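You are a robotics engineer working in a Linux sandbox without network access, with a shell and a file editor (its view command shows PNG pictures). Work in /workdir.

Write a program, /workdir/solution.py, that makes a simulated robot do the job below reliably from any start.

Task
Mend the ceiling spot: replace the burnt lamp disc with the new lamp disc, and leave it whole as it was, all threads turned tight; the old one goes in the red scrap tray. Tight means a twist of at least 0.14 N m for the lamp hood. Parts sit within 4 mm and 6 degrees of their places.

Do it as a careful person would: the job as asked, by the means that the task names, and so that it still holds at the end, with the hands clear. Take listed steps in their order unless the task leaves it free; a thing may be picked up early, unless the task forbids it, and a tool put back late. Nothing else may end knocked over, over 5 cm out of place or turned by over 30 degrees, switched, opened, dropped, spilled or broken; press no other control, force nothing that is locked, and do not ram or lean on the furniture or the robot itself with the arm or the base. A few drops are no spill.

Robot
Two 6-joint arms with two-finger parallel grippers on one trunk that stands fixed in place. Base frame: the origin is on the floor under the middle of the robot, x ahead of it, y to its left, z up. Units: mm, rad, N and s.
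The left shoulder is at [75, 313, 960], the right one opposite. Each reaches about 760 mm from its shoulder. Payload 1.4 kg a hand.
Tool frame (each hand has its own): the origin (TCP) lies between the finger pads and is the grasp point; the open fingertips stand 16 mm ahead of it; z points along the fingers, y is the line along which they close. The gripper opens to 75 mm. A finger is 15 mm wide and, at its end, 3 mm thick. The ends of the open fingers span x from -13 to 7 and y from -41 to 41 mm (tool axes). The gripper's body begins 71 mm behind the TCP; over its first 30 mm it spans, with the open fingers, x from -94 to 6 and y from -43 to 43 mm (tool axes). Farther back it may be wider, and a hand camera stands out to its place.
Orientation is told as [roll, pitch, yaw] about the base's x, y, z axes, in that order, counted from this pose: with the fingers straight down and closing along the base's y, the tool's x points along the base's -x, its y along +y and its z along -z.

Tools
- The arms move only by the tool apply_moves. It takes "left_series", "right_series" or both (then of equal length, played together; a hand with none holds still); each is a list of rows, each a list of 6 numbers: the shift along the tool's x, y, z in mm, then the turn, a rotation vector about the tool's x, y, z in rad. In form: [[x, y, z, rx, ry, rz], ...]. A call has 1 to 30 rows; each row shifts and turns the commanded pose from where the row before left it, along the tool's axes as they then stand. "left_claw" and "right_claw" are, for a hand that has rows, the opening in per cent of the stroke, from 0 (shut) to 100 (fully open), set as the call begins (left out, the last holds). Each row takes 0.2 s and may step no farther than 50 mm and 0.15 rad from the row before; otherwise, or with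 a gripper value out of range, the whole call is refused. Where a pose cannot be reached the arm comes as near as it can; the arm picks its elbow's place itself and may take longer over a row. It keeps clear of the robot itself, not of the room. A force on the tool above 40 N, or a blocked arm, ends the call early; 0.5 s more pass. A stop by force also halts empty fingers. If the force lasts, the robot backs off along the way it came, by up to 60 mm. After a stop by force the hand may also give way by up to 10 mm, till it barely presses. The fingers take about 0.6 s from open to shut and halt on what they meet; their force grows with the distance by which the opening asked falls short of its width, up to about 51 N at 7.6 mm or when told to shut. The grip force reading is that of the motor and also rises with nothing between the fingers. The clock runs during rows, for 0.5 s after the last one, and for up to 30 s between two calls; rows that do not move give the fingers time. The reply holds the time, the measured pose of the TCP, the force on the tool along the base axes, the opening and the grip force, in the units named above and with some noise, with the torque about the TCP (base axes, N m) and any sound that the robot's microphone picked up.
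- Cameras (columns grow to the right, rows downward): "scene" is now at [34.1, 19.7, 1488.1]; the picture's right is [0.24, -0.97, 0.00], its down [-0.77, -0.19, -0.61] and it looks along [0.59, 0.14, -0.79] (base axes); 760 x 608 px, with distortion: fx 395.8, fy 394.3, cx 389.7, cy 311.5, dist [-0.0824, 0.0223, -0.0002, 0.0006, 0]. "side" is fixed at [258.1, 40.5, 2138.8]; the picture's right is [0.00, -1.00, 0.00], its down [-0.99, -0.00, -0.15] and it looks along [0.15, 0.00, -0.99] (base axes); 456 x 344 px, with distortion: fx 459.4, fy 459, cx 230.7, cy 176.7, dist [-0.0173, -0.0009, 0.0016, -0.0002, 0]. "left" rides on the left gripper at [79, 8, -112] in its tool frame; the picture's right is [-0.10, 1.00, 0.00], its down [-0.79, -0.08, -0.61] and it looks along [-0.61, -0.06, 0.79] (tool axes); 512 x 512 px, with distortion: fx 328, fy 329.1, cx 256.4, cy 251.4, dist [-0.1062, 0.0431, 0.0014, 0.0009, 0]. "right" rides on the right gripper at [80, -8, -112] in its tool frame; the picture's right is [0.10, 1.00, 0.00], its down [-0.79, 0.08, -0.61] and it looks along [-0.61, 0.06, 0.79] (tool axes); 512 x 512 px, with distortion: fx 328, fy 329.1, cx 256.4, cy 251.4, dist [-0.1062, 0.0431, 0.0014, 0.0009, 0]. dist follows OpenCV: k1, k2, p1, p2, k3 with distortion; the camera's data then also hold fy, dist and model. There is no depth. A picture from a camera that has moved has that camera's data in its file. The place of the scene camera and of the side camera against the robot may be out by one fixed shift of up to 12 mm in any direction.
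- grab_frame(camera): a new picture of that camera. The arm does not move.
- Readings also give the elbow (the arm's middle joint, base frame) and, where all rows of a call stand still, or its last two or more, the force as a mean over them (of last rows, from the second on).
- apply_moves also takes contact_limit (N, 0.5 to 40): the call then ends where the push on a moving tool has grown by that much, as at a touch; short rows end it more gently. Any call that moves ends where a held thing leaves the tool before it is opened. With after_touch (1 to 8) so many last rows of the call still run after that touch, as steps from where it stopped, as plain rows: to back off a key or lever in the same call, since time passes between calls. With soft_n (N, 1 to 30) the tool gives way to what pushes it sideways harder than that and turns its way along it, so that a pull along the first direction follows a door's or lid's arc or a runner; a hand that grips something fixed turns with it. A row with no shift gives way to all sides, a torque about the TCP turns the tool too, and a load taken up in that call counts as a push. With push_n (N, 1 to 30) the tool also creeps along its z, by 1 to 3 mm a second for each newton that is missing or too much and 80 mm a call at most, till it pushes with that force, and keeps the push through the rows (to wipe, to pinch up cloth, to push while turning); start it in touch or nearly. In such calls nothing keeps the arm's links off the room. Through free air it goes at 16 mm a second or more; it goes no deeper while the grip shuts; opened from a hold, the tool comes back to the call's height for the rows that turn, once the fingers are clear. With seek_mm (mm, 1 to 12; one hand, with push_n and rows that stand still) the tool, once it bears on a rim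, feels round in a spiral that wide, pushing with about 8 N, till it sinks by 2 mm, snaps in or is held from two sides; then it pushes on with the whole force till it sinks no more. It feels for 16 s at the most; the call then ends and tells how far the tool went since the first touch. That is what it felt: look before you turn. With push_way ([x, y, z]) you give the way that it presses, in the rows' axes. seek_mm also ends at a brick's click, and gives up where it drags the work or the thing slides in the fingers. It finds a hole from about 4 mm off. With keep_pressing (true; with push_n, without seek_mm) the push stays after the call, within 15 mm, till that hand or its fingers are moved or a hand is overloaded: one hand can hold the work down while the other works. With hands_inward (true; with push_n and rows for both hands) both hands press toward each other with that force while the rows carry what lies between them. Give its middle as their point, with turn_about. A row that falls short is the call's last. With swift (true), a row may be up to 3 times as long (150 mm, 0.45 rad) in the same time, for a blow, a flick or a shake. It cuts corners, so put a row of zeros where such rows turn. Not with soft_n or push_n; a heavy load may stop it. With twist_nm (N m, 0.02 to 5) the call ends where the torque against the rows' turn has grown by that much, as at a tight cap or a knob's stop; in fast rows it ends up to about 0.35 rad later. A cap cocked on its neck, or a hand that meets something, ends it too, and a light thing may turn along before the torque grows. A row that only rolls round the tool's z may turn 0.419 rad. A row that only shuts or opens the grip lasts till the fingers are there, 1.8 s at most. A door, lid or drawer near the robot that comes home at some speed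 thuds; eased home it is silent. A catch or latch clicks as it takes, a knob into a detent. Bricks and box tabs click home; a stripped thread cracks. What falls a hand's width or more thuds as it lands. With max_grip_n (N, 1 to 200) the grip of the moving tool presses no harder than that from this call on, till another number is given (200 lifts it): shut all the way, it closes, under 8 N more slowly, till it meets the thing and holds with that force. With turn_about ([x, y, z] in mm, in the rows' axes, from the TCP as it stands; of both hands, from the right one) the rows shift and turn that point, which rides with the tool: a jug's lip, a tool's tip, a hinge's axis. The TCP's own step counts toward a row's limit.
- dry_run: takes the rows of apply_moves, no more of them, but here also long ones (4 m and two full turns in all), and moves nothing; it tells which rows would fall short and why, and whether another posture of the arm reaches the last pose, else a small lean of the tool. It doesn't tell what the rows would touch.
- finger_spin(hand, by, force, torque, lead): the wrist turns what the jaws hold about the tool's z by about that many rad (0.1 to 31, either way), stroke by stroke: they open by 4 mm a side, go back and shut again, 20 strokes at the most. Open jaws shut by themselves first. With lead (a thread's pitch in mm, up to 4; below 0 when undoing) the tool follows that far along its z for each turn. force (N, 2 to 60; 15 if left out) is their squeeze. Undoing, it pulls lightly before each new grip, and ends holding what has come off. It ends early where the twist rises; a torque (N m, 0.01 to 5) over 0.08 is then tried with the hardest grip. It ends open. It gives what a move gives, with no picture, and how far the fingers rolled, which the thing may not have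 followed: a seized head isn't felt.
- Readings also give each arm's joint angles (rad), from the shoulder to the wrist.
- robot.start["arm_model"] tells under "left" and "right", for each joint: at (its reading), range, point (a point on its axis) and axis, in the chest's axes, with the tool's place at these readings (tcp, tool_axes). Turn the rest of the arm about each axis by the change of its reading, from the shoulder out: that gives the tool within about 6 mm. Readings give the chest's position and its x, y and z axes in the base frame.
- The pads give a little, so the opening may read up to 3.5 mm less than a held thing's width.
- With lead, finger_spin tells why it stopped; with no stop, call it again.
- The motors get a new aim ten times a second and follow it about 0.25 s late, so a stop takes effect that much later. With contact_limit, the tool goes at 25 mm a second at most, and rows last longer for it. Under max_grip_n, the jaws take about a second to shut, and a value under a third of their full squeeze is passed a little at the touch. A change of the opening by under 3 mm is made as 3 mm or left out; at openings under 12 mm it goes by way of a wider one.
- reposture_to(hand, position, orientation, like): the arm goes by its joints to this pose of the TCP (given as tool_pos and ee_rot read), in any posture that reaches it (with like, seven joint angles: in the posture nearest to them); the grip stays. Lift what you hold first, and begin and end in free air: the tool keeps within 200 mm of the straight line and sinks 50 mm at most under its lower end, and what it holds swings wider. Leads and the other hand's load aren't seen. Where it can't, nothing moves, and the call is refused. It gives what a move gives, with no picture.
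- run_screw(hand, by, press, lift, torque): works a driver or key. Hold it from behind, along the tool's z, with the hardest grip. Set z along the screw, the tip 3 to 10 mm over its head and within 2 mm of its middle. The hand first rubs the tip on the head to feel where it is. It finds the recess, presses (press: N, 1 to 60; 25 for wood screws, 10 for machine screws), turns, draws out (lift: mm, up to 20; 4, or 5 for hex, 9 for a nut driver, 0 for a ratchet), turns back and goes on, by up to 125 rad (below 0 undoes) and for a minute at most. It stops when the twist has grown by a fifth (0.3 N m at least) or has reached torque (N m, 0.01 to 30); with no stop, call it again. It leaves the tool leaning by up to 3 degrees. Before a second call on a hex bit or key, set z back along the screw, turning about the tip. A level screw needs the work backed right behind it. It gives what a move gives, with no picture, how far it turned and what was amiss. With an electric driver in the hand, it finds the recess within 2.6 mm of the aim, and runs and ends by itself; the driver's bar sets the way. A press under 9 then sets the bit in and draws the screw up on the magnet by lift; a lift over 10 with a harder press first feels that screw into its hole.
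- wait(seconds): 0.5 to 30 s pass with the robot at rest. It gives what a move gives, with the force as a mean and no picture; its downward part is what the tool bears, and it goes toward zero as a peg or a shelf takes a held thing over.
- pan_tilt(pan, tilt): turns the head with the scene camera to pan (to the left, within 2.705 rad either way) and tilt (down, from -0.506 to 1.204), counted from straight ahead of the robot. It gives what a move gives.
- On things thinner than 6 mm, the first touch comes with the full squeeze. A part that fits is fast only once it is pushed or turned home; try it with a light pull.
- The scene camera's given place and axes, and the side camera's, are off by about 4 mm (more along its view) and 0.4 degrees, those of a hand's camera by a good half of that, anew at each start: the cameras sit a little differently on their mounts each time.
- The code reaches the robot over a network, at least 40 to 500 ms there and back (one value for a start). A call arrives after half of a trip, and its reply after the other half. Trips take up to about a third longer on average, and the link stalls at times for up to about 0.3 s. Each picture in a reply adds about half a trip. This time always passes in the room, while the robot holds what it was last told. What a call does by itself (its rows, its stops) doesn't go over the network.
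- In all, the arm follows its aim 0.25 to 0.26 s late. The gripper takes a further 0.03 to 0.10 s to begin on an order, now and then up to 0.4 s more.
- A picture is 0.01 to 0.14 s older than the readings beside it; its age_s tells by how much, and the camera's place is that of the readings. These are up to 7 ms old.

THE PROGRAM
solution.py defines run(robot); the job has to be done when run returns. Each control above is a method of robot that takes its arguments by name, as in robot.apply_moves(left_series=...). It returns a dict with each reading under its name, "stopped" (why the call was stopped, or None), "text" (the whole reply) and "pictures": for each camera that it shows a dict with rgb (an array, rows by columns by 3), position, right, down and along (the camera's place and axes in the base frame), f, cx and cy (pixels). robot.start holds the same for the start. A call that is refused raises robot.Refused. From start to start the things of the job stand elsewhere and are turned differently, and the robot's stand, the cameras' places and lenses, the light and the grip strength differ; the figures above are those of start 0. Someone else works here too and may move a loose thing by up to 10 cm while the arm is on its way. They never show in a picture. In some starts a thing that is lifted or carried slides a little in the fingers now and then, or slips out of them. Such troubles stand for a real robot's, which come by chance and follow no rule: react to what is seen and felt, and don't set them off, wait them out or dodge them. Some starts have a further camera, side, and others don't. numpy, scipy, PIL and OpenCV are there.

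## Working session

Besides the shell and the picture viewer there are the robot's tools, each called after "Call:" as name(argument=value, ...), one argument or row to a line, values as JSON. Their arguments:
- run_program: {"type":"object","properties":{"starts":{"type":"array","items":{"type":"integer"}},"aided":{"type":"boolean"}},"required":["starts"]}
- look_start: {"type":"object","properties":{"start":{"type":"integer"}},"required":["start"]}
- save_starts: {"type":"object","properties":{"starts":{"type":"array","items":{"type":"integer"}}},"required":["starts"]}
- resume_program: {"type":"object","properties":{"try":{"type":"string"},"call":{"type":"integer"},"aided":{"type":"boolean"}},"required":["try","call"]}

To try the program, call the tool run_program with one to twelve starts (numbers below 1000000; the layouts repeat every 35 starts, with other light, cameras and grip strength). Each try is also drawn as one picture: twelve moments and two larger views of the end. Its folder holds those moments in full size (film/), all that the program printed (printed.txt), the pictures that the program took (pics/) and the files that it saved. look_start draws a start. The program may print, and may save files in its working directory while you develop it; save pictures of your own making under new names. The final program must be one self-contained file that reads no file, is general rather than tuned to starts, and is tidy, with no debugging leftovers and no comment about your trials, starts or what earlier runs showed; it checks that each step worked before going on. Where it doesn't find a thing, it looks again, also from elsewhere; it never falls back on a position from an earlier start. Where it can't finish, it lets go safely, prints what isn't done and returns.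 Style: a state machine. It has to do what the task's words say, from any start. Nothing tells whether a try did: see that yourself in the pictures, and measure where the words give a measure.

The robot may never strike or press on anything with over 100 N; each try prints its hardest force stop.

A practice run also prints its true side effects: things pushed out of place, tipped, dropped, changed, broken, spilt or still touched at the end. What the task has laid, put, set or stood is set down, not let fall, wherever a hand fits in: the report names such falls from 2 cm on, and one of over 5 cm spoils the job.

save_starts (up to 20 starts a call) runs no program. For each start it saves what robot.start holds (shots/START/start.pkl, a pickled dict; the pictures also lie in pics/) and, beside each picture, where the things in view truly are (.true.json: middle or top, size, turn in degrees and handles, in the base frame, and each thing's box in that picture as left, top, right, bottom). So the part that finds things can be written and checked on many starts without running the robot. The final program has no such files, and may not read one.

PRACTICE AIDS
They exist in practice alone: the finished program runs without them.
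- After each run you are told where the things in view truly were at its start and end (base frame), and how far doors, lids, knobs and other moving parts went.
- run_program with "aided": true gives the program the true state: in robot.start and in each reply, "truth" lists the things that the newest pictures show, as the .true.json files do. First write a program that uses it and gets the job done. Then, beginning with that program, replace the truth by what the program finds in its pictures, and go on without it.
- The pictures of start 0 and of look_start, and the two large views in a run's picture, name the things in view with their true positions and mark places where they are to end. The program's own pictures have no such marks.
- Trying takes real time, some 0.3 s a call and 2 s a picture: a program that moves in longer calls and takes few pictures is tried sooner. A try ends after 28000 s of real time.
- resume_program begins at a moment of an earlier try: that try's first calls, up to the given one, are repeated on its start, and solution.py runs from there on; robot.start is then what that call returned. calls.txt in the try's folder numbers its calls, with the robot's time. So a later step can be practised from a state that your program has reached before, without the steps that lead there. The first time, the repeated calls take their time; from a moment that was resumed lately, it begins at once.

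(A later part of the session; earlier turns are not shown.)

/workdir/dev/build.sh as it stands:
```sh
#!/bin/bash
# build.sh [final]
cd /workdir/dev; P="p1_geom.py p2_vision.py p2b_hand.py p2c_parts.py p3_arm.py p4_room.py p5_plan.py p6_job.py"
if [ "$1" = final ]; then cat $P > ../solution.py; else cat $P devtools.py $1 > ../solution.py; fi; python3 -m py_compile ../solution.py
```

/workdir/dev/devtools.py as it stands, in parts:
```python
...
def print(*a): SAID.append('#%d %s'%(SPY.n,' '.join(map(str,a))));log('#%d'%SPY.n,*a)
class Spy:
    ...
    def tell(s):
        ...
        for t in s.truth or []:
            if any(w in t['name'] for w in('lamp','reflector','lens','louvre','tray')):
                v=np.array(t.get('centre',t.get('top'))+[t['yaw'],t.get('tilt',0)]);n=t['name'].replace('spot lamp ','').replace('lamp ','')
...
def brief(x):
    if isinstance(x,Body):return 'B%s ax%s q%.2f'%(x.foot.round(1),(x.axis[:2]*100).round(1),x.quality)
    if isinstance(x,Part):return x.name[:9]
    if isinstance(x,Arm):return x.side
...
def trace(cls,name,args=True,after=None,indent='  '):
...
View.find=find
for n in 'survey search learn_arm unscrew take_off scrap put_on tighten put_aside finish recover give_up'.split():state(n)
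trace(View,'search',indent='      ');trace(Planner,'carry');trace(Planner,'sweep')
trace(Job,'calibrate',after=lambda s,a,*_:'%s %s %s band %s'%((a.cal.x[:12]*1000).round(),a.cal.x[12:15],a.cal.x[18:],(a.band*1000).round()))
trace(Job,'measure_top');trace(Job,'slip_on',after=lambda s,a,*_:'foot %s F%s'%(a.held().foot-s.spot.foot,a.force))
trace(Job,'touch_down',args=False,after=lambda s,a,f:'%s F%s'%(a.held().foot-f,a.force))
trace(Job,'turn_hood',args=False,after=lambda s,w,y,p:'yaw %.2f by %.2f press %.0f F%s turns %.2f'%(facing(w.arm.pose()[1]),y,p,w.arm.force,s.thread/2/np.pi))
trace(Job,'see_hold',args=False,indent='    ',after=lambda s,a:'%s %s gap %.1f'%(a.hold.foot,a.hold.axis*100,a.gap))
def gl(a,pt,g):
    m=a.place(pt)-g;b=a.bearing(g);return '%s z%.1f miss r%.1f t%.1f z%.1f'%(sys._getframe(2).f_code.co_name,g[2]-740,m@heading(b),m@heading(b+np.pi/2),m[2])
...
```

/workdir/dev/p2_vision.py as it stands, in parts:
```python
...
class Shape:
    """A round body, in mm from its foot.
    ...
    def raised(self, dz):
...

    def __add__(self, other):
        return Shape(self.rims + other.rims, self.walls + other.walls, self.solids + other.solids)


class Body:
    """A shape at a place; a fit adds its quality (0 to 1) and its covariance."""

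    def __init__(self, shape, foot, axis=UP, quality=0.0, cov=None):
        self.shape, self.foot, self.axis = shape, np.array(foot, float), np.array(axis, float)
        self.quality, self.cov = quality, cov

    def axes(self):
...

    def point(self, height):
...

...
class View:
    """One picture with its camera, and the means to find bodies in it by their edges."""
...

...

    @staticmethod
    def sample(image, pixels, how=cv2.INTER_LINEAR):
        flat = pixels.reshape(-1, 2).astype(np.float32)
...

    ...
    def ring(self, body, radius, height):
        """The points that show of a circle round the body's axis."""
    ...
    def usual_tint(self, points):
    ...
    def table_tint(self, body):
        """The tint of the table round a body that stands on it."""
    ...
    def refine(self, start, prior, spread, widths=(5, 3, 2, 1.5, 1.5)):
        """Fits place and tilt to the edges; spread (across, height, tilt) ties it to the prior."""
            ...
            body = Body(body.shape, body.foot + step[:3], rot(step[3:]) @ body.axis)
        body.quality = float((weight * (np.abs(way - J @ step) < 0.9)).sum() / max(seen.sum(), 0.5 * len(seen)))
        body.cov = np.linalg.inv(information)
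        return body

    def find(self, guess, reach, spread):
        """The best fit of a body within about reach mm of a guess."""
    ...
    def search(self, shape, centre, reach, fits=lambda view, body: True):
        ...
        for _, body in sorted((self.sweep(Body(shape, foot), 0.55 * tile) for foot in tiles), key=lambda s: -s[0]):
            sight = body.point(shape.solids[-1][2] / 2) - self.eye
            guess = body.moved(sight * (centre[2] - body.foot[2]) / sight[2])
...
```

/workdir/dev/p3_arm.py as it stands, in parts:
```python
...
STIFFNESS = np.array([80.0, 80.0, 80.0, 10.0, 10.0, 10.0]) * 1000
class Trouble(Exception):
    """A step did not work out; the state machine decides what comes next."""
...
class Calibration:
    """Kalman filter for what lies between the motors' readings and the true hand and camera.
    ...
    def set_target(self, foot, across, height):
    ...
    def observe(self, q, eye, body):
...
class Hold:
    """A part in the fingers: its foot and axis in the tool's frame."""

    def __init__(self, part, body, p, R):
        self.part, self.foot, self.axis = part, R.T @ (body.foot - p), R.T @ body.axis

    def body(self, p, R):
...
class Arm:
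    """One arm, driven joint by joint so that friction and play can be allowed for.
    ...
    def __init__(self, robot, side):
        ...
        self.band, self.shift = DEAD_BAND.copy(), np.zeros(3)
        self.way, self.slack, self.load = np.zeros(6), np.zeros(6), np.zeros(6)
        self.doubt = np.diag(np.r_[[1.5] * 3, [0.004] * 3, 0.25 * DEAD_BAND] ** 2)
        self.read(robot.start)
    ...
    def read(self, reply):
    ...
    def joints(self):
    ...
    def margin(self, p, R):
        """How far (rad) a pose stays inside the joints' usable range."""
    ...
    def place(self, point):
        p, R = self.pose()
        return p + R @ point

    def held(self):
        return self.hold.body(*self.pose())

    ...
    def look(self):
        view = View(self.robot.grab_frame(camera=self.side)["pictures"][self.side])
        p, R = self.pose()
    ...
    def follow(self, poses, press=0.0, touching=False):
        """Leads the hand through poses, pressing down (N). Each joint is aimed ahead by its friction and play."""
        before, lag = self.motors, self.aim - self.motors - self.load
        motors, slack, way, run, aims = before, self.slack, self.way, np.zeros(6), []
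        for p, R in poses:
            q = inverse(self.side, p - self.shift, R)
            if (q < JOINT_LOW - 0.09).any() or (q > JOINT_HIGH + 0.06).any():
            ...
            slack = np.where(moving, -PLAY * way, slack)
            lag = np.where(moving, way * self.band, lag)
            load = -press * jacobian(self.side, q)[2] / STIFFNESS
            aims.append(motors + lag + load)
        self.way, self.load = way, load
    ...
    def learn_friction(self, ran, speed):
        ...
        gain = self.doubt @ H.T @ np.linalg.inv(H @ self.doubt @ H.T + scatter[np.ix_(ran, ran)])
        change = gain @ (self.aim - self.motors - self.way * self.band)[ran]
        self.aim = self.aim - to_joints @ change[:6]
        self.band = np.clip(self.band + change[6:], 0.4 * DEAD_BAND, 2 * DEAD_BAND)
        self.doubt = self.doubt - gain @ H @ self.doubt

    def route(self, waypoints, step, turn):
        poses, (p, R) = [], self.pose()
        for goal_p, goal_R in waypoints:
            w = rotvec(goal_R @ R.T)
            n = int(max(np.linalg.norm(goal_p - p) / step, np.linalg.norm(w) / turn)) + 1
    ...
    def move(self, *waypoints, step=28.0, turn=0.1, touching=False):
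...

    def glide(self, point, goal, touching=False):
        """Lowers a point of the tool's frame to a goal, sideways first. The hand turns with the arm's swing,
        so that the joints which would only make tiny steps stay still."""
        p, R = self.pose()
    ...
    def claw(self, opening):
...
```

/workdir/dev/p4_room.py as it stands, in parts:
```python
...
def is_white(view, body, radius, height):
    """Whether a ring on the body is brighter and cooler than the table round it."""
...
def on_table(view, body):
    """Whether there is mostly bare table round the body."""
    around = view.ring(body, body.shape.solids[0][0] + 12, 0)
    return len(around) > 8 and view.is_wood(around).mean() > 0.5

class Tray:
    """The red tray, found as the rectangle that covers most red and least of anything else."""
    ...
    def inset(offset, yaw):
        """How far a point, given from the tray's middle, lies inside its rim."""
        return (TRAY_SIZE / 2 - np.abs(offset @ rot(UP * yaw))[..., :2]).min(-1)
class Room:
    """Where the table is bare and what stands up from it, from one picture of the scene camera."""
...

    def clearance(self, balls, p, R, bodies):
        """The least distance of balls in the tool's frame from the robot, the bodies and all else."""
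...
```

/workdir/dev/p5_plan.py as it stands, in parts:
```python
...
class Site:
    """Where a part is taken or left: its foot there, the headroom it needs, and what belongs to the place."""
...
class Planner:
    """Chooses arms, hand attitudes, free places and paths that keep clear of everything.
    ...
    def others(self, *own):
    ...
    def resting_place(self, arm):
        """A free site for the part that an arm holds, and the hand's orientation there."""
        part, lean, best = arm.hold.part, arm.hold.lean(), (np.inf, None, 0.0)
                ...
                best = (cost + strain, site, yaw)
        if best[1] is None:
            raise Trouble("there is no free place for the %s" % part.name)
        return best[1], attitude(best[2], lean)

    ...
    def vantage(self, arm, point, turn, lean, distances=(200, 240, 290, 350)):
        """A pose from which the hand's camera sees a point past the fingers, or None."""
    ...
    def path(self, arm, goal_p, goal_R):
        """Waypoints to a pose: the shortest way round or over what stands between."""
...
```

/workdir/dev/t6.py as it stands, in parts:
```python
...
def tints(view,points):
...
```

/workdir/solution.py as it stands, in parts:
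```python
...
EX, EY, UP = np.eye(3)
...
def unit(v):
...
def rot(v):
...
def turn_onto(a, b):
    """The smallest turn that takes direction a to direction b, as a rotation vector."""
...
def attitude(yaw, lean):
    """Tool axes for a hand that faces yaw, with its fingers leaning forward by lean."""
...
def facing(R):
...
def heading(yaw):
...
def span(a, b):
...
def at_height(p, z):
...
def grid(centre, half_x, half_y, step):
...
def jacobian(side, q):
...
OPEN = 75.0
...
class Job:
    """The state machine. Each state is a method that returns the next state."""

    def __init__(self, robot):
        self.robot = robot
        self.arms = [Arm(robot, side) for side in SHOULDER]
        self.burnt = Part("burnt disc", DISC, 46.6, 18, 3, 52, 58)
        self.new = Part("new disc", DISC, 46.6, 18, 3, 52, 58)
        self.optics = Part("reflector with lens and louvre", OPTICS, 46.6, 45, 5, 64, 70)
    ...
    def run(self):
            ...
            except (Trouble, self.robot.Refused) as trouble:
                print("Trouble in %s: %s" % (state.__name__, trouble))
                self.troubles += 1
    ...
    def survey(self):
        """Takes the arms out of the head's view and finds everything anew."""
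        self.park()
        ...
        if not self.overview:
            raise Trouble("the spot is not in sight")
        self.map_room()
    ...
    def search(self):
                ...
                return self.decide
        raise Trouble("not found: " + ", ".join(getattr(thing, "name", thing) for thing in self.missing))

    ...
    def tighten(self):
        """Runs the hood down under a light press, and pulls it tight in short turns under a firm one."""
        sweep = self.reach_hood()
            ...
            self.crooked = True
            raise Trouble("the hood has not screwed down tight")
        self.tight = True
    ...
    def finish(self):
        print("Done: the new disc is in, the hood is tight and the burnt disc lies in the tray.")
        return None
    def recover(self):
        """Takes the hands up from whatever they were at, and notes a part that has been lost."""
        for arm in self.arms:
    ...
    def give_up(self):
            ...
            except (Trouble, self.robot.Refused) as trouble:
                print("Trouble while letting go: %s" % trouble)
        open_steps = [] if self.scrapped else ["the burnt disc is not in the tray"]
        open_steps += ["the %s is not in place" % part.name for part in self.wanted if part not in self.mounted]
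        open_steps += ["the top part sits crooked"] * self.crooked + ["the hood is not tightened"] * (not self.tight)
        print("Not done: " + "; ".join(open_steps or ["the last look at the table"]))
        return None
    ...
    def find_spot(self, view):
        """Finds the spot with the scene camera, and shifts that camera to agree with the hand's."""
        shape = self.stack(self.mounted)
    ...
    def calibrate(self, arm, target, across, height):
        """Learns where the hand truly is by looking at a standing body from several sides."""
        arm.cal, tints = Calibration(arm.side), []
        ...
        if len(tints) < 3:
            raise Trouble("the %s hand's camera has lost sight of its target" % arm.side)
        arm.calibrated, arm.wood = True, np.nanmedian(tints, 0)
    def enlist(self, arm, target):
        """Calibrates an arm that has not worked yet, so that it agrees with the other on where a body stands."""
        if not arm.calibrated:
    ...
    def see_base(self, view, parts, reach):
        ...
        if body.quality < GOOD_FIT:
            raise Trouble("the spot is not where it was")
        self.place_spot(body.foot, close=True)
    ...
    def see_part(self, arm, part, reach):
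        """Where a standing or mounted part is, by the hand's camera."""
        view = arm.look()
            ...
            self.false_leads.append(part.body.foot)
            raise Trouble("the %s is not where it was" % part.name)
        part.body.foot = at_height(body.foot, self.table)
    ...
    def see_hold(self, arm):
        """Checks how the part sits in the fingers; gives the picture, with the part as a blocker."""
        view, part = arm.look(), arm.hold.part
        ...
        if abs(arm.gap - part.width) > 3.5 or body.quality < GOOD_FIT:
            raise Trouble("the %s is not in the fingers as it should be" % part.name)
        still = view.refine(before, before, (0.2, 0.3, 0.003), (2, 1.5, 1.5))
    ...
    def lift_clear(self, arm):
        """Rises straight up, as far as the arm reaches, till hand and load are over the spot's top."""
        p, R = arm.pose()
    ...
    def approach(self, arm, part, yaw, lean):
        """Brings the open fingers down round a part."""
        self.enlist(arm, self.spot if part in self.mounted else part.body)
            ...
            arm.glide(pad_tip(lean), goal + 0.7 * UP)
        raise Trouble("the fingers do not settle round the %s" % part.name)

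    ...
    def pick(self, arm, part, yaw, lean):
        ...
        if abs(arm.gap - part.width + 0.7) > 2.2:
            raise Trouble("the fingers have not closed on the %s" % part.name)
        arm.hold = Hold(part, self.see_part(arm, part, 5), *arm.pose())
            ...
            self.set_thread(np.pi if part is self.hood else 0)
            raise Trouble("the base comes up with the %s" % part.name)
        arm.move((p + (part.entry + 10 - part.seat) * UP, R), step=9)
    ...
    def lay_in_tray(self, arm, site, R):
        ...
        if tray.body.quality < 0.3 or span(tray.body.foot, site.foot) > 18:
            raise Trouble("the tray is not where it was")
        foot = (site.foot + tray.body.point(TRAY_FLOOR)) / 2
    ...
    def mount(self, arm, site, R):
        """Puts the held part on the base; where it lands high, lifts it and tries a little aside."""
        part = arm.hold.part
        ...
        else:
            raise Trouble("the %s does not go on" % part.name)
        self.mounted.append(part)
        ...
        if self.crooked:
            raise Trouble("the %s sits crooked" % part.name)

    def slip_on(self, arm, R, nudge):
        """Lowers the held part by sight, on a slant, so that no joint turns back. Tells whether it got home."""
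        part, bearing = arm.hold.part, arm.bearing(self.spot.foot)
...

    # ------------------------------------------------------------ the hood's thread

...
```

```bash
cd /workdir/dev; mkdir -p old/c4; cp p*.py devtools.py old/c4/; python3 - <<'E'
import re
def sub(f,a,b,n=1):
    s=open(f).read();assert s.count(a)>=1,(f,a);open(f,'w').write(s.replace(a,b) if n==0 else s.replace(a,b,n))
f='p2_vision.py'
sub(f,'''    def __add__(self, other):''','''    def covered(self):
        """What still shows when another piece sits on top."""
        return Shape([rim for rim in self.rims if rim[3] == "near" and rim[1] < self.top() - 2], (), self.solids)

    def radius(self):
        return max(r for r, _, _ in self.solids)

    def top(self):
        return max(high for _, _, high in self.solids)

    def __add__(self, other):''')
sub(f,'''    """A shape at a place; a fit adds its quality (0 to 1) and its covariance."""

    def __init__(self, shape, foot, axis=UP, quality=0.0, cov=None):
        self.shape, self.foot, self.axis = shape, np.array(foot, float), np.array(axis, float)
        self.quality, self.cov = quality, cov
''','''    """A shape at a place.

    A fit adds its quality (the share of the outline that lies on edges), its evidence (which also
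    grows with the outline's length, to compare different shapes) and its covariance.
    """

    def __init__(self, shape, foot, axis=UP, quality=0.0):
        self.shape, self.foot, self.axis = shape, np.array(foot, float), np.array(axis, float)
        self.quality, self.evidence, self.cov = quality, 0.0, None
''')
sub(f,'''        body.quality = float((weight * (np.abs(way - J @ step) < 0.9)).sum() / max(seen.sum(), 0.5 * len(seen)))
''','''        support = float((weight * (np.abs(way - J @ step) < 0.9)).sum())
        body.quality, body.evidence = support / max(seen.sum(), 0.5 * len(seen)), support - 0.4 * seen.sum()
''')
sub(f,'body.point(shape.solids[-1][2] / 2)','body.point(shape.top() / 2)')
sub('p4_room.py','body.shape.solids[0][0] + 12','body.shape.radius() + 12')
f='p3_arm.py'
sub(f,'''        self.way, self.slack, self.load = np.zeros(6), np.zeros(6), np.zeros(6)
''','''        self.way, self.slack, self.load, self.trim = np.zeros((4, 6))
''')
sub(f,'''        motors, slack, way, run, aims = before, self.slack, self.way, np.zeros(6), []
''','''        motors, slack, way, run, aims = before, self.slack, self.way, np.zeros(6), []
        lift = (self.hold.part.weight if self.hold else 0) - press
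''')
sub(f,'''            lag = np.where(moving, way * self.band, lag)
            load = -press * jacobian(self.side, q)[2] / STIFFNESS
''','''            self.trim = np.where(way == self.way, self.trim, 0)
            lag = np.where(moving, way * self.band + self.trim, lag)
            load = lift * jacobian(self.side, q)[2] / STIFFNESS
''')
sub(f,'''        change = gain @ (self.aim - self.motors - self.way * self.band)[ran]
''','''        change = gain @ self.excess_lag()[ran]
''')
sub(f,'''        self.doubt = self.doubt - gain @ H @ self.doubt
''','''        self.doubt = self.doubt - gain @ H @ self.doubt
        self.trim = self.trim + 0.45 * ran * (self.excess_lag() - self.trim)

    def excess_lag(self):
        return self.aim - self.motors - self.load - self.way * self.band
''')
sub(f,'''        p, R = self.pose()
        now = p + R @ point
        R = rot(UP * (self.bearing(goal) - self.bearing(now))) @ R
''','''        p, R = self.pose()
        now = p + R @ point
        tilt = turn_onto(R @ self.hold.axis, UP) if upright else np.zeros(3)
        R = rot(UP * (self.bearing(goal) - self.bearing(now))) @ rot(0.7 * tilt * (np.linalg.norm(tilt) > 0.014)) @ R
''')
sub(f,'def glide(self, point, goal, touching=False):','def glide(self, point, goal, touching=False, upright=False):')
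sub(f,'''        so that the joints which would only make tiny steps stay still."""''','''        so that the joints which would only make tiny steps stay still; upright also rights what it holds."""''')
f='p5_plan.py'
sub(f,'''        """A free site for the part that an arm holds, and the hand's orientation there."""''','''        """A free site for the part that an arm holds and the hand's orientation there, or None."""''')
sub(f,'''        if best[1] is None:
            raise Trouble("there is no free place for the %s" % part.name)
        return best[1], attitude(best[2], lean)''','''        return best[1] and (best[1], attitude(best[2], lean))''')
E
cat > p2c_parts.py <<'E'
# ---------------------------------------------------------------- the lamp's parts

FLANGE = Shape([(45.15, 7.6, 1, "all"), (44.9, -0.2, 0, "near"), (29, 35.6, 0, "near")],
               solids=[(44.3, 0.5, 7), (28, 8, 38.5)])
NECK = Shape([(29, 39, 0, "all")], solids=[(24.5, 38, 50.8)])
PIN = Shape([(25, 51.2, 0, "all"), (5.4, 57.3, 0, "far"), (5.7, 52.3, 0, "near")], solids=[(4.5, 51, 56.5)])
DISC = Shape([(23.3, 12, 0, "all"), (15.05, 18, 0, "all"), (23.1, -0.2, 0, "near")],
             [(23.3, 1, 11)], [(22.6, 0.5, 11.5), (14.5, 11.5, 17.5)])
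REFLECTOR = Shape([(23.3, 24, 0, "all"), (19.5, 24, 0, "all"), (23.3, 0, 0, "near")],
                  [(23.3, 1, 23)], [(22.8, 0.5, 23.5)])
LENS = Shape([(23.3, 16.9, 0, "all"), (19.5, 16.9, 0, "all"), (23.3, 6.3, 0, "near")],
             [(23.3, 7, 16)], [(17, 0.5, 6.5), (22.8, 6.5, 16.4)])
LOUVRE = Shape([(23.3, 15.7, -1, "far"), (23.3, 15.7, 0, "near"), (23.3, 5.9, 0, "near")],
               [(23.3, 6.5, 15)], [(17, 0.5, 6.4), (22.8, 6.4, 15.2)])
HOOD = Shape([(28.1, 73, 0, "all"), (20.8, 73.1, -1, "all"), (20.8, 69.5, 0, "far"), (29, -0.1, 0, "near")],
             [(29.1, 3, 70)], [(27.8, 0.5, 68.5)])
TRAY = Shape(solids=[(72, 0, 22)])
TRAY_SIZE, TRAY_FLOOR = np.array([120.0, 90.0]), 4.0
HOOD_TIGHT, HOOD_LOOSE, THREAD = 40.5, 45.0, 3 * 2 * np.pi
TABLE_GUESS = 740.0
HOVER = 22.0


class Part:
    """A piece of the lamp, or a pile of pieces that is carried as one.

    grip: where the fingertips take it, over its own foot.
    seat: where its foot belongs, over the base's foot.
    entry: the height of its foot at which it begins to slip over what is under it.
    stops: heights between these two at which its place is checked on the way down.
    body: where it was last seen on the table.
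    """

    def __init__(self, name, shape, height, grip, seat, entry, stops=(), width=46.6, weight=0.1):
        self.name, self.shape, self.height, self.width, self.weight = name, shape, height, width, weight
        self.grip, self.seat, self.entry, self.stops = grip, seat, entry, stops
        self.pieces, self.body = [self], None

    def headroom(self):
        """How far the hand has to rise from its grip to be well clear of the part."""
        return self.height - self.grip + HOVER


def piled(pieces, floor):
    """The shape of pieces that sit on one another, counted from the height floor."""
    shapes = [piece.shape.covered() for piece in pieces[:-1]] + [pieces[-1].shape]
    return sum((shape.raised(piece.seat - floor) for piece, shape in zip(pieces, shapes)), Shape())


def pile(pieces):
    first, last = pieces[0], pieces[-1]
    if first is last:
        return first
    part = Part(" with ".join(piece.name for piece in pieces), piled(pieces, first.seat),
                last.seat + last.height - first.seat, first.grip, first.seat, first.entry,
                weight=sum(piece.weight for piece in pieces))
    part.pieces = pieces
    return part


E
cat > p6_job.py <<'E'
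# ---------------------------------------------------------------- the job

PARK_YAW = {"left": 0.45, "right": 0.0}
HEAD_POSES = ((0.15, 1.0), (0.7, 0.9), (-0.45, 0.9))
TOUR = ((0, 0.3), (0, 0.05), (-0.9, 0.1), (-0.8, 0.5), (-0.4, 0.7), (0, 0.55), (0.4, 0.7), (0.8, 0.5), (0.9, 0.1))
NUDGES = ((0, 0), (0, 0), (-1.2, 0), (1.2, 0), (0, 0), (0, -1.2), (0, 1.2), (-2.2, 0), (0, 0), (2.2, 0))
GOOD_FIT = 0.45
LIGHT_PRESS, FIRM_PRESS = 10.0, 25.0
TIGHT_TWIST, LEAST_TWIST = 0.25, 0.17
MOST_TROUBLES = 16


class Job:
    """The state machine. Each state is a method that returns the next state.

    mounted: the pieces on the base, from below. crooked: the part on top of them, if it does not sit well.
    loose: the parts that stand on the table. leads: places to look at first for what is missing.
    """

    def __init__(self, robot):
        self.robot = robot
        self.arms = [Arm(robot, side) for side in SHOULDER]
        self.burnt, self.new = (Part(name, DISC, 18, 3, 52, 58) for name in ("burnt disc", "new disc"))
        self.optics = [Part("reflector", REFLECTOR, 24, 5, 64, 70), Part("lens", LENS, 17, 8.5, 82, 88),
                       Part("louvre", LOUVRE, 16, 8.5, 93, 99)]
        self.hood = Part("hood", HOOD, 73, 40, HOOD_TIGHT, 109, (97, 76, 57), width=58, weight=0.6)
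        self.piles = [pile(self.optics[i:j]) for i, j in itertools.combinations(range(4), 2)]
        self.singles = [self.hood, self.new, self.burnt]
        self.mounted, self.wanted = ([disc, *self.optics, self.hood] for disc in (self.burnt, self.new))
        self.loose, self.leads, self.false_leads, self.mishaps = [], [], [], []
        self.thread, self.tight, self.scrapped, self.crooked, self.unsure = THREAD, False, False, None, False
        self.table, self.scene_shift, self.seen_close = TABLE_GUESS, np.zeros(3), False
        self.spot = self.tray = self.overview = self.head_pose = self.planner = None
        self.nudges = itertools.cycle(NUDGES)

    def run(self):
        state, troubles = self.survey, 0
        while state:
            try:
                state = state()
            except (Trouble, self.robot.Refused) as trouble:
                print("Trouble in %s: %s" % (state.__name__, trouble))
                troubles += 1
                state = self.recover if troubles < MOST_TROUBLES else self.give_up

    # ------------------------------------------------------------ states

    def survey(self):
        """Takes the arms out of the head's view and finds everything anew."""
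        self.park()
        expected, self.loose, self.tray, self.overview = self.loose, [], None, None
        for pose in HEAD_POSES:
            view = self.head_view(pose)
            if not self.overview and self.find_spot(view):
                self.overview, self.head_pose = view, pose
            if self.overview:
                view.wood = self.overview.table_tint(self.spot)
                view.blockers += self.bodies()
                self.find_again(view, expected)
                self.find_anew(view, expected + self.singles, np.array([430, 60, self.table]), 430)
                if self.tray and not any(map(self.lacks, expected + self.singles)):
                    break
        self.leads += [part.body.foot for part in expected if part not in self.loose]
        if not self.overview:
            raise Trouble("the spot is not in sight")
        self.map_room()
        return self.decide

    def decide(self):
        if not any(arm.calibrated for arm in self.arms):
            return self.learn_arm
        if self.unsure:
            return self.inspect
        if self.anything_missing():
            return self.search
        self.leads = []
        if self.crooked or self.mounted != self.wanted[:len(self.mounted)]:
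            return self.unscrew if self.thread > 0 else self.take_off
        if not self.scrapped:
            return self.scrap
        if self.mounted != self.wanted:
            return self.put_on
        return self.finish if self.tight else self.tighten

    def learn_arm(self):
        arm = self.planner.sweep(self.hood, self.site_of(self.hood)).arm
        self.calibrate(arm, self.spot, 12, 4)
        self.table = arm.cal.x[20]
        self.place_spot(arm.cal.x[18:], close=True)
        return self.survey

    def inspect(self):
        """Finds out what is on the base and how it sits."""
        view = self.look_at(self.spot.point(60), (200, 240, 290))
        if not view:
            raise Trouble("no hand can look at the spot")
        base = self.see_base(view, None, 22)
        order = [self.new if self.scrapped else self.burnt, *self.optics, self.hood]
        best = (view.refine(Body(self.stack([]), base.foot), base, (2, 2, 0.006)).evidence, [], None, 0)
        for part in [order[0], *self.piles, self.hood]:
            under = order[:order.index(part.pieces[0])]
            evidence, rise, seated = self.measure(view, under, part)
            if rise > -5 and evidence > best[0]:
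                best = (evidence, under + part.pieces, None if seated else part, rise)
        _, self.mounted, self.crooked, rise = best
        if self.hood not in self.mounted or abs(rise) > 1.5:
            self.set_thread(self.thread_at(self.hood.seat + rise) if self.hood in self.mounted else 0)
            self.tight = False
        self.loose = [part for part in self.loose if not set(part.pieces) & set(self.mounted)]
        self.place_spot(self.spot.foot, close=True)
        self.unsure = False
        return self.survey

    def search(self):
        """Looks with the hands' cameras for what the head has not found."""
        around = grid(np.array([400, 60, self.table]), 150, 300, 150).reshape(-1, 3)
        first, visited = self.leads[-1] if self.leads else self.spot.foot, []
        for place in self.leads[::-1] + sorted(around, key=lambda p: span(p, first)):
            if self.planner.room.near_table(place) and all(span(place, other) > 50 for other in visited):
                visited.append(place)
                view = self.look_at(at_height(place, self.table), (260, 300, 350))
                if view:
                    view.blockers += [PLATE] + self.bodies()
                    self.find_anew(view, self.piles + self.singles, at_height(place, self.table), 170)
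                    self.map_room()
            if not self.anything_missing():
                self.park()
                return self.decide
        if self.hood in self.loose:
            self.leads.append(self.hood.body.foot)
            self.carry(self.hood, None)
        raise Trouble("not found: " + ", ".join([piece.name for piece in self.missing()] or ["the tray"]))

    def unscrew(self):
        sweep = self.reach_hood()
        self.tight, stiff = False, True
        while self.thread > -0.7:
            yaw = self.grip_hood(sweep, sweep.low)
            if stiff:
                self.turn_hood(sweep, min(0.55, sweep.high - yaw), self.firm_press(sweep.arm))
                stiff = False
            self.turn_hood(sweep, sweep.high - facing(sweep.arm.pose()[1]), LIGHT_PRESS)
            self.release_hood(sweep)
        self.set_thread(0)
        self.withdraw(sweep)
        return self.survey

    def take_off(self):
        tops = [part for part in self.piles + self.singles if part.pieces == self.mounted[-len(part.pieces):]]
        part = self.crooked or max(tops, key=lambda top: len(top.pieces))
        self.carry(part, self.tray_site() if part is self.burnt else None)
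        return self.survey

    def scrap(self):
        self.carry(self.burnt, self.tray_site())
        return self.survey

    def put_on(self):
        part = next(part for part in self.loose if part.pieces[0] is self.wanted[len(self.mounted)])
        self.carry(part, self.base_site(part))
        return self.survey

    def tighten(self):
        """Runs the hood down under a light press, and pulls it tight in short turns under a firm one."""
        sweep = self.reach_hood()
        arm, idle, firm, pulled = sweep.arm, [], [], False
        while not pulled and self.thread < THREAD + 2.5 * np.pi:
            room = self.grip_hood(sweep, sweep.high) - sweep.low
            free_run = min(THREAD - 1.3 - self.thread, room)
            if free_run > 0.2 and not firm:
                idle.append(self.turn_hood(sweep, -free_run, LIGHT_PRESS))
                room -= free_run
                if idle[-1] > self.running_twist(idle[:-1]) + 0.13:
                    firm.append(idle.pop())
            press = self.firm_press(arm) if room > 0.1 else 0
            while room > 0.1 and not pulled:
                firm.append(self.turn_hood(sweep, -0.11, press))
                room -= 0.11
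                pulled = self.feels_tight(np.array(firm) - self.running_twist(idle))
            self.release_hood(sweep)
        self.withdraw(sweep)
        self.set_thread(THREAD)
        _, rise, seated = self.measure(arm.look(), self.mounted[:-1], self.hood)
        self.tight = pulled and seated and rise < 2
        if not self.tight:
            raise Trouble("the hood has not screwed down tight")
        return self.survey

    def finish(self):
        print("Done: the new disc is in, the hood is tight and the burnt disc lies in the tray.")
        return None

    def recover(self):
        """Takes the hands up from whatever they were at, and notes a part that has been lost."""
        for arm in self.arms:
            if arm.pose()[0][2] > self.table + 230 and not arm.hold:
                continue
            self.unsure = True
            self.mishaps.append((arm, *arm.pose()))
            arm.follow([arm.pose()] * 3, touching=True)
            if arm.hold:
                self.leads += list(np.linspace(arm.hold.origin, arm.held().foot, 4))
                if abs(arm.gap - arm.hold.part.width) > 5:
                    arm.hold = None
                elif arm.hold.part.pieces[0] in self.mounted:
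                    self.touch_down(arm, at_height(arm.held().foot, self.table + arm.hold.part.seat))
                    arm.hold = None
            if not arm.hold:
                arm.claw(OPEN)
            self.lift_clear(arm)
        return self.put_aside

    def put_aside(self):
        """Sets down, by touch, whatever is still in the fingers."""
        for arm in self.arms:
            if arm.hold:
                part, place = arm.hold.part, self.bare_place(arm)
                if not place:
                    self.park()
                    place = self.bare_place(arm)
                if not place:
                    raise Trouble("there is no free place for the %s" % part.name)
                self.travel(arm, arm.hold.pose(place[0].foot + 40 * UP, place[1]))
                self.stand(arm)
                if part in self.piles:
                    self.loose.remove(part)
                    self.leads.append(part.body.foot)
        return self.survey

    def give_up(self):
        for step in (self.recover, self.put_aside, self.stand_holds, self.park):
            try:
                if self.planner:
                    step()
            except (Trouble, self.robot.Refused) as trouble:
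                print("Trouble while letting go: %s" % trouble)
        open_steps = [] if self.scrapped else ["the burnt disc is not in the tray"]
        open_steps += ["the %s is not in place" % piece.name for piece in self.wanted if piece not in self.mounted]
        open_steps += ["the %s sits crooked" % self.crooked.name] if self.crooked else []
        open_steps += [] if self.tight else ["the hood is not tightened"]
        print("Not done: " + "; ".join(open_steps or ["the last look at the table"]))
        return None

    # ------------------------------------------------------------ what is where

    def missing(self):
        parts = self.loose + [arm.hold.part for arm in self.arms if arm.hold] + [self.burnt] * self.scrapped
        known = self.mounted + [piece for part in parts for piece in part.pieces]
        return [piece for piece in self.singles + self.optics if piece not in known]

    def lacks(self, part):
        return set(part.pieces) <= set(self.missing())

    def anything_missing(self):
        return bool(self.missing()) or not (self.tray or self.scrapped)

    def bodies(self):
        return [self.spot] + [part.body for part in self.loose] + ([self.tray.body] if self.tray else [])

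    def stack(self, pieces):
        """The shape of the base with these pieces on it; None stands for pieces that are not known."""
        if pieces is None:
            return FLANGE + Shape(solids=[(29, 38, 118)])
        if self.hood in pieces:
            return FLANGE + HOOD.raised(self.hood.seat)
        return FLANGE + NECK + (piled(pieces, 0) if pieces else PIN)

    def under(self, part):
        return self.mounted[:self.mounted.index(part.pieces[0])]

    def set_thread(self, angle):
        self.thread = angle
        self.hood.seat = float(np.interp(angle, (0, THREAD), (HOOD_LOOSE, HOOD_TIGHT)))

    @staticmethod
    def thread_at(height):
        return float(np.interp(height, (HOOD_TIGHT, HOOD_LOOSE), (THREAD, 0)))

    def place_spot(self, foot, close=False):
        self.spot = Body(self.stack(self.mounted), at_height(foot, self.table))
        self.seen_close = close
        if self.planner:
            self.planner.bodies = self.bodies()

    def place_part(self, part, foot):
        part.body = Body(part.shape, at_height(foot, self.table))
        self.loose = [other for other in self.loose if other is not part] + [part]
        if self.planner:
            self.planner.bodies = self.bodies()

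    def head_view(self, pose):
        self.robot.pan_tilt(pan=pose[0], tilt=pose[1])
        view = View(self.robot.grab_frame(camera="scene")["pictures"]["scene"])
        view.eye += self.scene_shift
        view.blockers.append(PLATE)
        return view

    def find_spot(self, view):
        """Finds the spot with the scene camera, and shifts that camera to agree with the hand's."""
        shapes = [self.stack(self.mounted)] + [self.stack(None)] * self.unsure
        for shape in shapes if self.spot else ():
            body = view.find(Body(shape, self.spot.foot), 22, (15, 3, 0.01))
            if body.quality > 0.55:
                shift = self.seen_close * (self.spot.foot - body.foot)
                view.eye += shift
                self.scene_shift += shift
                self.place_spot(body.foot + shift)
                return True
        for shape in shapes:
            body = view.search(shape, np.array([430, 60, self.table]), 430, lambda v, b: is_white(v, b, 38, 7.6))
            if body and body.quality > 0.5:
                self.place_spot(body.foot)
                return True
        return False

    def find_again(self, view, parts):
        """Finds parts where they were; one whose place does not show is taken to be still there."""
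        for part in filter(self.lacks, parts):
            body = Body(part.shape, at_height(part.body.foot, self.table))
            if shown_share(view, body) > 0.7:
                body = view.find(body, 10, (8, 3, 0.01))
                if body.quality < GOOD_FIT or not self.looks_like(part, view, body):
                    continue
            self.place_part(part, body.foot)
            view.blockers.append(part.body)

    def find_anew(self, view, parts, centre, reach):
        """Finds the tray and missing parts within reach of centre; of rival fits the best supported one counts."""
        if not self.tray:
            tray = Tray(view, centre, reach - 70)
            self.tray = tray if tray.body.quality > 0.6 else None
        if self.tray and self.lacks(self.burnt):
            self.scrapped = self.tray.holds_disc(view)
        fits = [(view.search(part.shape, centre, reach, lambda v, b: self.looks_like(part, v, b)), part)
                for part in dict.fromkeys(parts) if self.lacks(part)]
        for body, part in sorted((fit for fit in fits if fit[0]), key=lambda fit: -fit[0].evidence):
            if body.quality > GOOD_FIT and self.lacks(part) and self.looks_like(part, view, body):
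                self.place_part(part, body.foot)
                view.blockers.append(part.body)

    def looks_like(self, part, view, body):
        crowded = any(span(body.foot, other.foot) < body.shape.radius() + min(other.shape.radius(), 45) - 6
                      for other in self.bodies())
        refuted = sum(span(body.foot, lead) < 15 for lead in self.false_leads) > 1
        if crowded or refuted or shown_share(view, body) < 0.55 or not on_table(view, body):
            return False
        return part is not self.new or is_white(view, body, 19, 12)

    def map_room(self):
        self.planner = Planner(Room(self.overview, self.table, self.bodies()), self.arms, self.bodies(), self.mishaps)

    def bare_place(self, arm):
        """A place for the held part that a new picture shows to be bare, or None."""
        view = self.head_view(self.head_pose)
        view.wood = self.overview.wood
        self.planner.room.bare = Room(view, self.table, self.bodies()).bare
        return self.planner.resting_place(arm)

    def base_site(self, part):
        return Site("base", self.spot.point(part.seat), max(part.headroom(), part.entry + HOVER - part.seat), self.spot)

    def tray_site(self):
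        return Site("tray", self.tray.body.point(TRAY_FLOOR), 45, self.tray.body, self.tray.yaw)

    def site_of(self, part):
        return Site("table", part.body.foot, part.headroom(), part.body) if part in self.loose else self.base_site(part)

    # ------------------------------------------------------------ looking closely

    def calibrate(self, arm, target, across, height):
        """Learns where the hand truly is by looking at a standing body from several sides."""
        arm.cal, tints = Calibration(arm.side), []
        arm.cal.set_target(target.foot, across, height)
        for turn, lean in TOUR:
            pose = self.planner.vantage(arm, target.point(target.shape.top() / 2), turn, lean)
            if pose:
                self.travel(arm, pose)
                view = arm.look()
                view.blockers += self.planner.others(target) + [PLATE]
                body = view.find(Body(target.shape, arm.cal.x[18:]), 20 if tints else 45, (20, 20, 0.08))
                if body.quality > 0.5 and arm.cal.observe(arm.joints(), view.eye, body):
                    tints.append(view.table_tint(body))
        if len(tints) < 3:
            raise Trouble("the %s hand's camera has lost sight of its target" % arm.side)
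        arm.calibrated, arm.wood = True, np.nanmedian(tints, 0)

    def enlist(self, arm, target):
        """Calibrates an arm that has not worked yet, so that it agrees with the other on where a body stands."""
        if not arm.calibrated:
            self.calibrate(arm, target, 8, 3)
            arm.shift = target.foot - arm.cal.x[18:]

    def look_at(self, point, distances):
        """A picture of a point by whichever hand gets there, or None."""
        for arm in sorted(self.arms, key=lambda a: span(point, SHOULDER[a.side]) - 200 * a.calibrated):
            for lean, turn in itertools.product((0.2, 0.45, -0.1, 0.7), (0, 0.7, -0.7)):
                if self.planner.vantage(arm, point, turn, lean, distances):
                    self.park(but=arm)
                    self.enlist(arm, self.spot)
                    pose = self.planner.vantage(arm, point, turn, lean, distances)
                    if pose:
                        self.travel(arm, pose)
                        return arm.look()
        return None

    def see_base(self, view, pieces, reach):
        body = view.find(Body(self.stack(pieces), self.spot.foot), reach, (reach, 3, 0.006))
        if body.quality < GOOD_FIT:
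            raise Trouble("the spot is not where it was")
        self.place_spot(body.foot, close=True)
        return body

    def see_top(self, view, part):
        """A part on the base on its own, however it sits."""
        return view.find(Body(part.shape, self.spot.point(part.seat + 1)), 10, (5, 5, 0.08))

    def measure(self, view, under, part):
        """For a part on top of others on the base: the evidence, how high over its seat it is, whether it sits well."""
        top = self.see_top(view, part)
        view.blockers.append(top)
        base = view.find(Body(self.stack(under), self.spot.foot), 6, (6, 3, 0.006))
        view.blockers.pop()
        sight = top.point(part.height / 2) - view.eye
        aside = unit(np.cross(UP, sight))
        offset, upward = top.point(part.height / 2) - base.point(part.seat + part.height / 2), np.cross(sight, aside)
        rise, tilt = (offset @ upward) / upward[2], np.linalg.norm(np.cross(top.axis, base.axis))
        seated = min(top.quality, base.quality) > GOOD_FIT and max(abs(rise), abs(offset @ aside)) < 3 and tilt < 0.08
        return top.evidence + base.evidence, rise, bool(seated)

    def see_part(self, arm, part, reach):
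        """Where a standing or mounted part is, by the hand's camera."""
        view = arm.look()
        if part is self.crooked:
            self.see_base(view, None, reach)
            body = self.see_top(view, part)
        elif part in self.loose:
            body = view.find(part.body, reach, (reach, 3, 0.006))
        else:
            base = self.see_base(view, self.mounted, reach)
            return Body(part.shape, base.point(part.seat), base.axis)
        if body.quality < GOOD_FIT:
            if part in self.loose:
                self.false_leads.append(part.body.foot)
                self.leads.append(part.body.foot)
                self.loose.remove(part)
            raise Trouble("the %s is not where it was" % part.name)
        if part in self.loose:
            self.place_part(part, body.foot)
        return body

    def see_hold(self, arm):
        """Checks how the part sits in the fingers; gives the picture, with the part as a blocker."""
        view, part = arm.look(), arm.hold.part
        before = arm.held()
        body = view.find(before, 10, (5, 5, 0.06))
        if abs(arm.gap - part.width) > 3.5 or body.quality < GOOD_FIT:
            raise Trouble("the %s is not in the fingers as it should be" % part.name)
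        still = view.refine(before, before, (0.2, 0.3, 0.003), (2, 1.5, 1.5))
        if still.quality > body.quality - 0.06:
            body = still
        arm.hold.settle(body, *arm.pose())
        view.blockers.append(body)
        return view

    # ------------------------------------------------------------ moving and carrying

    def travel(self, arm, pose):
        arm.move(*self.planner.path(arm, *pose))

    def park(self, but=None):
        for arm in self.arms:
            yaw = PARK_YAW[arm.side]
            R = attitude(yaw, arm.hold.lean() if arm.hold else 0.1)
            places = [SHOULDER[arm.side] + out * heading(yaw) + up * UP for out in (210, 270, 330) for up in (45, 0)]
            p = next((p for p in places if arm.margin(p, R) > 0), places[0])
            if arm is not but and np.linalg.norm(arm.pose()[0] - p) > 25:
                waypoints = self.planner.path(arm, p, R) if self.planner else [(p, R)]
                arm.move(*waypoints, step=28 if arm.hold else 42, turn=0.13)

    def lift_clear(self, arm):
        """Rises straight up, as far as the arm reaches, till hand and load are over the spot's top."""
        p, R = arm.pose()
        lowest = min(p[2] - 18, arm.held().foot[2] if arm.hold else np.inf)
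        heights = [h for h in np.arange(10, self.table + 135 - lowest, 10) if arm.margin(p + h * UP, R) > -0.03]
        if heights:
            arm.rise(heights[-1], step=8)

    def approach(self, arm, part, yaw, lean):
        """Brings the open fingers down round a part."""
        self.enlist(arm, part.body if part in self.loose and part.height > 30 else self.spot)
        if arm.gap < OPEN - 3:
            arm.claw(OPEN)
        self.travel(arm, grip_pose(self.site_of(part).foot + (part.height + HOVER) * UP, yaw, lean))
        body = self.see_part(arm, part, 22)
        arm.move(*[grip_pose(body.foot + h * UP, yaw, lean) for h in (part.height + 6, part.grip + 9)], step=9)
        for _ in range(8):
            goal = self.see_part(arm, part, 8).point(part.grip)
            miss = arm.place(pad_tip(lean)) - goal
            if abs(miss[2] - 0.5) < (5 if part is self.hood else 1.7) and np.hypot(*miss[:2]) < 2.5:
                return
            if miss[2] < 2.2:
                arm.rise(10)
            arm.glide(pad_tip(lean), goal + 0.7 * UP)
        raise Trouble("the fingers do not settle round the %s" % part.name)

    def carry(self, part, goal):
        plan = self.planner.carry(part, self.site_of(part), goal)
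        self.pick(plan.arm, part, plan.yaw_from, plan.lean)
        deliver = {"table": self.set_down, "tray": self.lay_in_tray, "base": self.mount}[plan.goal.kind]
        deliver(plan.arm, plan.goal, attitude(plan.yaw_to, plan.lean))

    def pick(self, arm, part, yaw, lean):
        self.approach(arm, part, yaw, lean)
        arm.claw(0)
        if abs(arm.gap - part.width + 0.7) > 2.2:
            raise Trouble("the fingers have not closed on the %s" % part.name)
        arm.hold = Hold(part, self.see_part(arm, part, 5), *arm.pose())
        p, R = arm.pose()
        if part in self.loose:
            self.loose.remove(part)
            self.planner.bodies = self.bodies()
            arm.move((p + 25 * UP, R), step=8)
            return
        arm.move((p + 10 * UP, R), step=4)
        base = self.see_hold(arm).find(Body(self.stack(self.under(part)), self.spot.point(4)), 8, (5, 8, 0.03))
        if base.foot[2] > self.table + 4:
            self.set_thread(np.pi if part is self.hood else 0)
            raise Trouble("the base comes up with the %s" % part.name)
        arm.move((p + (part.entry + 10 - part.seat) * UP, R), step=9)
        self.mounted, self.crooked = self.under(part), None
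        self.set_thread(0)
        self.place_spot(self.spot.foot, self.seen_close)

    @staticmethod
    def touch_down(arm, foot):
        """Lowers the held part till it stands at foot, or on something higher."""
        for height in (*np.arange(arm.held().foot[2] - foot[2] - 9, 3, -9), -2.5, -6, -10):
            arm.glide(arm.hold.foot, foot + height * UP, touching=True, upright=height > 0)
            reached = arm.held().foot[2] - foot[2]
            if reached > height + (1.2 if height < 0 and reached < 5 else 8):
                break

    @staticmethod
    def let_go(arm, opening, rise):
        arm.hold = None
        arm.claw(opening)
        arm.rise(rise)

    def stand(self, arm):
        """Stands the held part on the table under it."""
        part = arm.hold.part
        self.touch_down(arm, at_height(arm.held().foot, self.table))
        self.place_part(part, arm.held().foot)
        self.let_go(arm, OPEN, part.headroom())

    def stand_holds(self):
        for arm in self.arms:
            if arm.hold:
                self.stand(arm)

    def set_down(self, arm, site, R):
        self.travel(arm, arm.hold.pose(site.foot + 28 * UP, R))
        self.see_hold(arm)
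        arm.move(arm.hold.pose(site.foot + 9 * UP, R), step=8)
        self.stand(arm)

    def lay_in_tray(self, arm, site, R):
        self.travel(arm, arm.hold.pose(site.foot + site.rise * UP, R))
        tray = Tray(self.see_hold(arm), self.tray.body.foot, 30)
        if tray.body.quality < 0.3 or span(tray.body.foot, site.foot) > 18:
            raise Trouble("the tray is not where it was")
        foot = (site.foot + tray.body.point(TRAY_FLOOR)) / 2
        arm.move(arm.hold.pose(foot + 9 * UP, R), step=9)
        self.touch_down(arm, foot)
        self.leads.append(foot)
        self.let_go(arm, self.burnt.width + 9, site.rise)
        self.scrapped = tray.holds_disc(arm.look())

    def mount(self, arm, site, R):
        """Puts the held part on the base; where it lands high, lifts it and tries a little aside."""
        part = arm.hold.part
        self.travel(arm, arm.hold.pose(self.spot.point(part.entry + HOVER), R))
        self.see_base(self.see_hold(arm), self.mounted, 22)
        for nudge in itertools.islice(self.nudges, 4):
            if self.slip_on(arm, R, nudge):
                break
            arm.rise(self.table + part.entry + 14 - arm.held().foot[2], step=7)
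        else:
            raise Trouble("the %s does not go on" % part.name)
        self.mounted, self.nudges = self.mounted + part.pieces, itertools.cycle(NUDGES)
        self.place_spot(self.spot.foot, close=True)
        self.let_go(arm, OPEN, part.headroom())
        if not self.measure(arm.look(), self.under(part), part)[2]:
            raise Trouble("the %s does not seem to sit well" % part.name)

    def slip_on(self, arm, R, nudge):
        """Lowers the held part by sight, on a slant, so that no joint turns back. Tells whether it got home."""
        part, bearing = arm.hold.part, arm.bearing(self.spot.foot)
        across = heading(bearing + np.pi / 2)
        aside = nudge[0] * heading(bearing) + nudge[1] * across
        arm.move(arm.hold.pose(self.spot.point(part.entry + HOVER) + 7 * across, R), step=7)
        base = self.see_base(self.see_hold(arm), self.mounted, 8)
        for height, slant in ((13, 3.5), (6, 0.5), (2.5, 0)):
            goal = base.point(part.entry + height) + aside + slant * across
            if slant or span(arm.held().foot, goal) > 1.1:
                arm.glide(arm.hold.foot, goal, touching=not slant, upright=True)
                base = self.see_base(self.see_hold(arm), self.mounted, 6)
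        for height in (*part.stops, part.seat - 1.5):
            for deeper in (0, 2):
                arm.glide(arm.hold.foot, base.point(height - deeper) + aside, touching=True, upright=height > part.seat)
                base = self.see_base(self.see_hold(arm), self.mounted, 6)
                if arm.held().foot[2] - base.foot[2] < height + 4.3:
                    break
            else:
                return False
            aside = np.zeros(3)
        return True

E
python3 - <<'E'
s=open('/workdir/dev/old/c4/p6_job.py').read()
open('/workdir/dev/p6_job.py','a').write(s[s.index("    # ------------------------------------------------------------ the hood's thread"):])
def sub(f,a,b):
    f='/workdir/dev/'+f;s=open(f).read();assert s.count(a)==1,(f,a);open(f,'w').write(s.replace(a,b))
sub('p3_arm.py','''    """A part in the fingers: its foot and axis in the tool's frame."""

    def __init__(self, part, body, p, R):
        self.part, self.foot, self.axis = part, R.T @ (body.foot - p), R.T @ body.axis
''','''    """A part in the fingers: where it was taken, and its foot and axis in the tool's frame."""

    def __init__(self, part, body, p, R):
        self.part, self.origin = part, body.foot
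        self.settle(body, p, R)

    def settle(self, body, p, R):
        self.foot, self.axis = R.T @ (body.foot - p), R.T @ body.axis
''')
sub('p4_room.py','''class Tray:''','''def shown_share(view, body):
    return len(view.ring(body, body.shape.radius(), body.shape.top() + 1)) / 36


class Tray:''')
sub('p4_room.py','''    @staticmethod
    def inset(''','''    def holds_disc(self, view):
        def inside(view, body):
            floor = view.usual_tint(view.ring(body, 31, 0))
            return (self.inset(body.foot - self.body.foot, self.yaw) > 15
                    and view.usual_tint(view.ring(body, 17, 12))[1] < floor[1] - 0.15)

        blockers, view.blockers = view.blockers, [other for other in view.blockers if other is not self.body]
        body = view.search(DISC, self.body.point(TRAY_FLOOR), 45, inside)
        view.blockers = blockers
        return bool(body and body.quality > 0.45)

    @staticmethod
    def inset(''')
sub('p4_room.py','''    def clearance(''','''    def near_table(self, point):
        return bool((self.bare[np.linalg.norm((self.points - point)[..., :2], axis=-1) < 90] > 8).any())

    def clearance(''')
sub('devtools.py',"'survey search learn_arm","'survey inspect search learn_arm")
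sub('devtools.py',"trace(Job,'measure_top')","trace(Job,'measure');trace(Job,'place_part',indent='    ');trace(Tray,'holds_disc',args=False)")
sub('devtools.py',"trace(Job,'touch_down',args=False,after=lambda s,a,f:'%s F%s'%(a.held().foot-f,a.force))\n","")
sub('devtools.py',"def gl(a,pt,g):","def gl(a,pt,g,*_):")
sub('devtools.py',"q%.2f'%(x.foot.round(1),(x.axis[:2]*100).round(1),x.quality)","q%.2f e%.0f'%(x.foot.round(1),(x.axis[:2]*100).round(1),x.quality,x.evidence)")
sub('devtools.py',"if isinstance(x,Part):return x.name[:9]","if isinstance(x,Part):return '+'.join(p.name[:5] for p in x.pieces)")
E
cat > x_single.py <<'E'


def _take_single(self):
    part=self.crooked or self.mounted[-1]
    self.carry(part, self.tray_site() if part is self.burnt else None)
    if part in self.optics:
        for turn,lean in ((0,.3),(.8,.5),(-.8,.1),(0,.7)):
            arm=min((a for a in self.arms if a.calibrated),key=lambda a:span(a.pose()[0],part.body.foot))
            pose=self.planner.vantage(arm,part.body.point(10),turn,lean,(200,260))
            if pose:self.travel(arm,pose);arm.look()
    return self.survey
_take_single.__name__='take_off';Job.take_off=_take_single;state('take_off')
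E
./build.sh x_single.py; tail -3 ../solution.py
```

```text
            if pose:self.travel(arm,pose);arm.look()
    return self.survey
_take_single.__name__='take_off';Job.take_off=_take_single;state('take_off')
```

```bash
cd /workdir/dev; cat > ed.py <<'E'
def sub(f,a,b):
    f='/workdir/dev/'+f;s=open(f).read();assert s.count(a)==1,(f,s.count(a),a);open(f,'w').write(s.replace(a,b))
E
python3 - <<'E'
from ed import sub
f='p6_job.py'
sub(f,'''    def bodies(self):
        return [self.spot] + [part.body for part in self.loose] + ([self.tray.body] if self.tray else [])
''','''    def standing(self):
        return [self.spot] + [part.body for part in self.loose]

    def bodies(self):
        return self.standing() + ([self.tray.body] if self.tray else [])
''')
sub(f,"view.blockers += self.bodies()","view.blockers += self.standing()")
sub(f,"view.blockers += [PLATE] + self.bodies()","view.blockers += [PLATE] + self.standing()")
sub(f,"part.body if part in self.loose and part.height > 30 else self.spot","part.body if part in self.loose else self.spot")
sub('p4_room.py','''        blockers, view.blockers = view.blockers, [other for other in view.blockers if other is not self.body]
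''','')
sub('p4_room.py','''        view.blockers = blockers
''','')
E
./build.sh x_single.py
```

```text
(no output)
```

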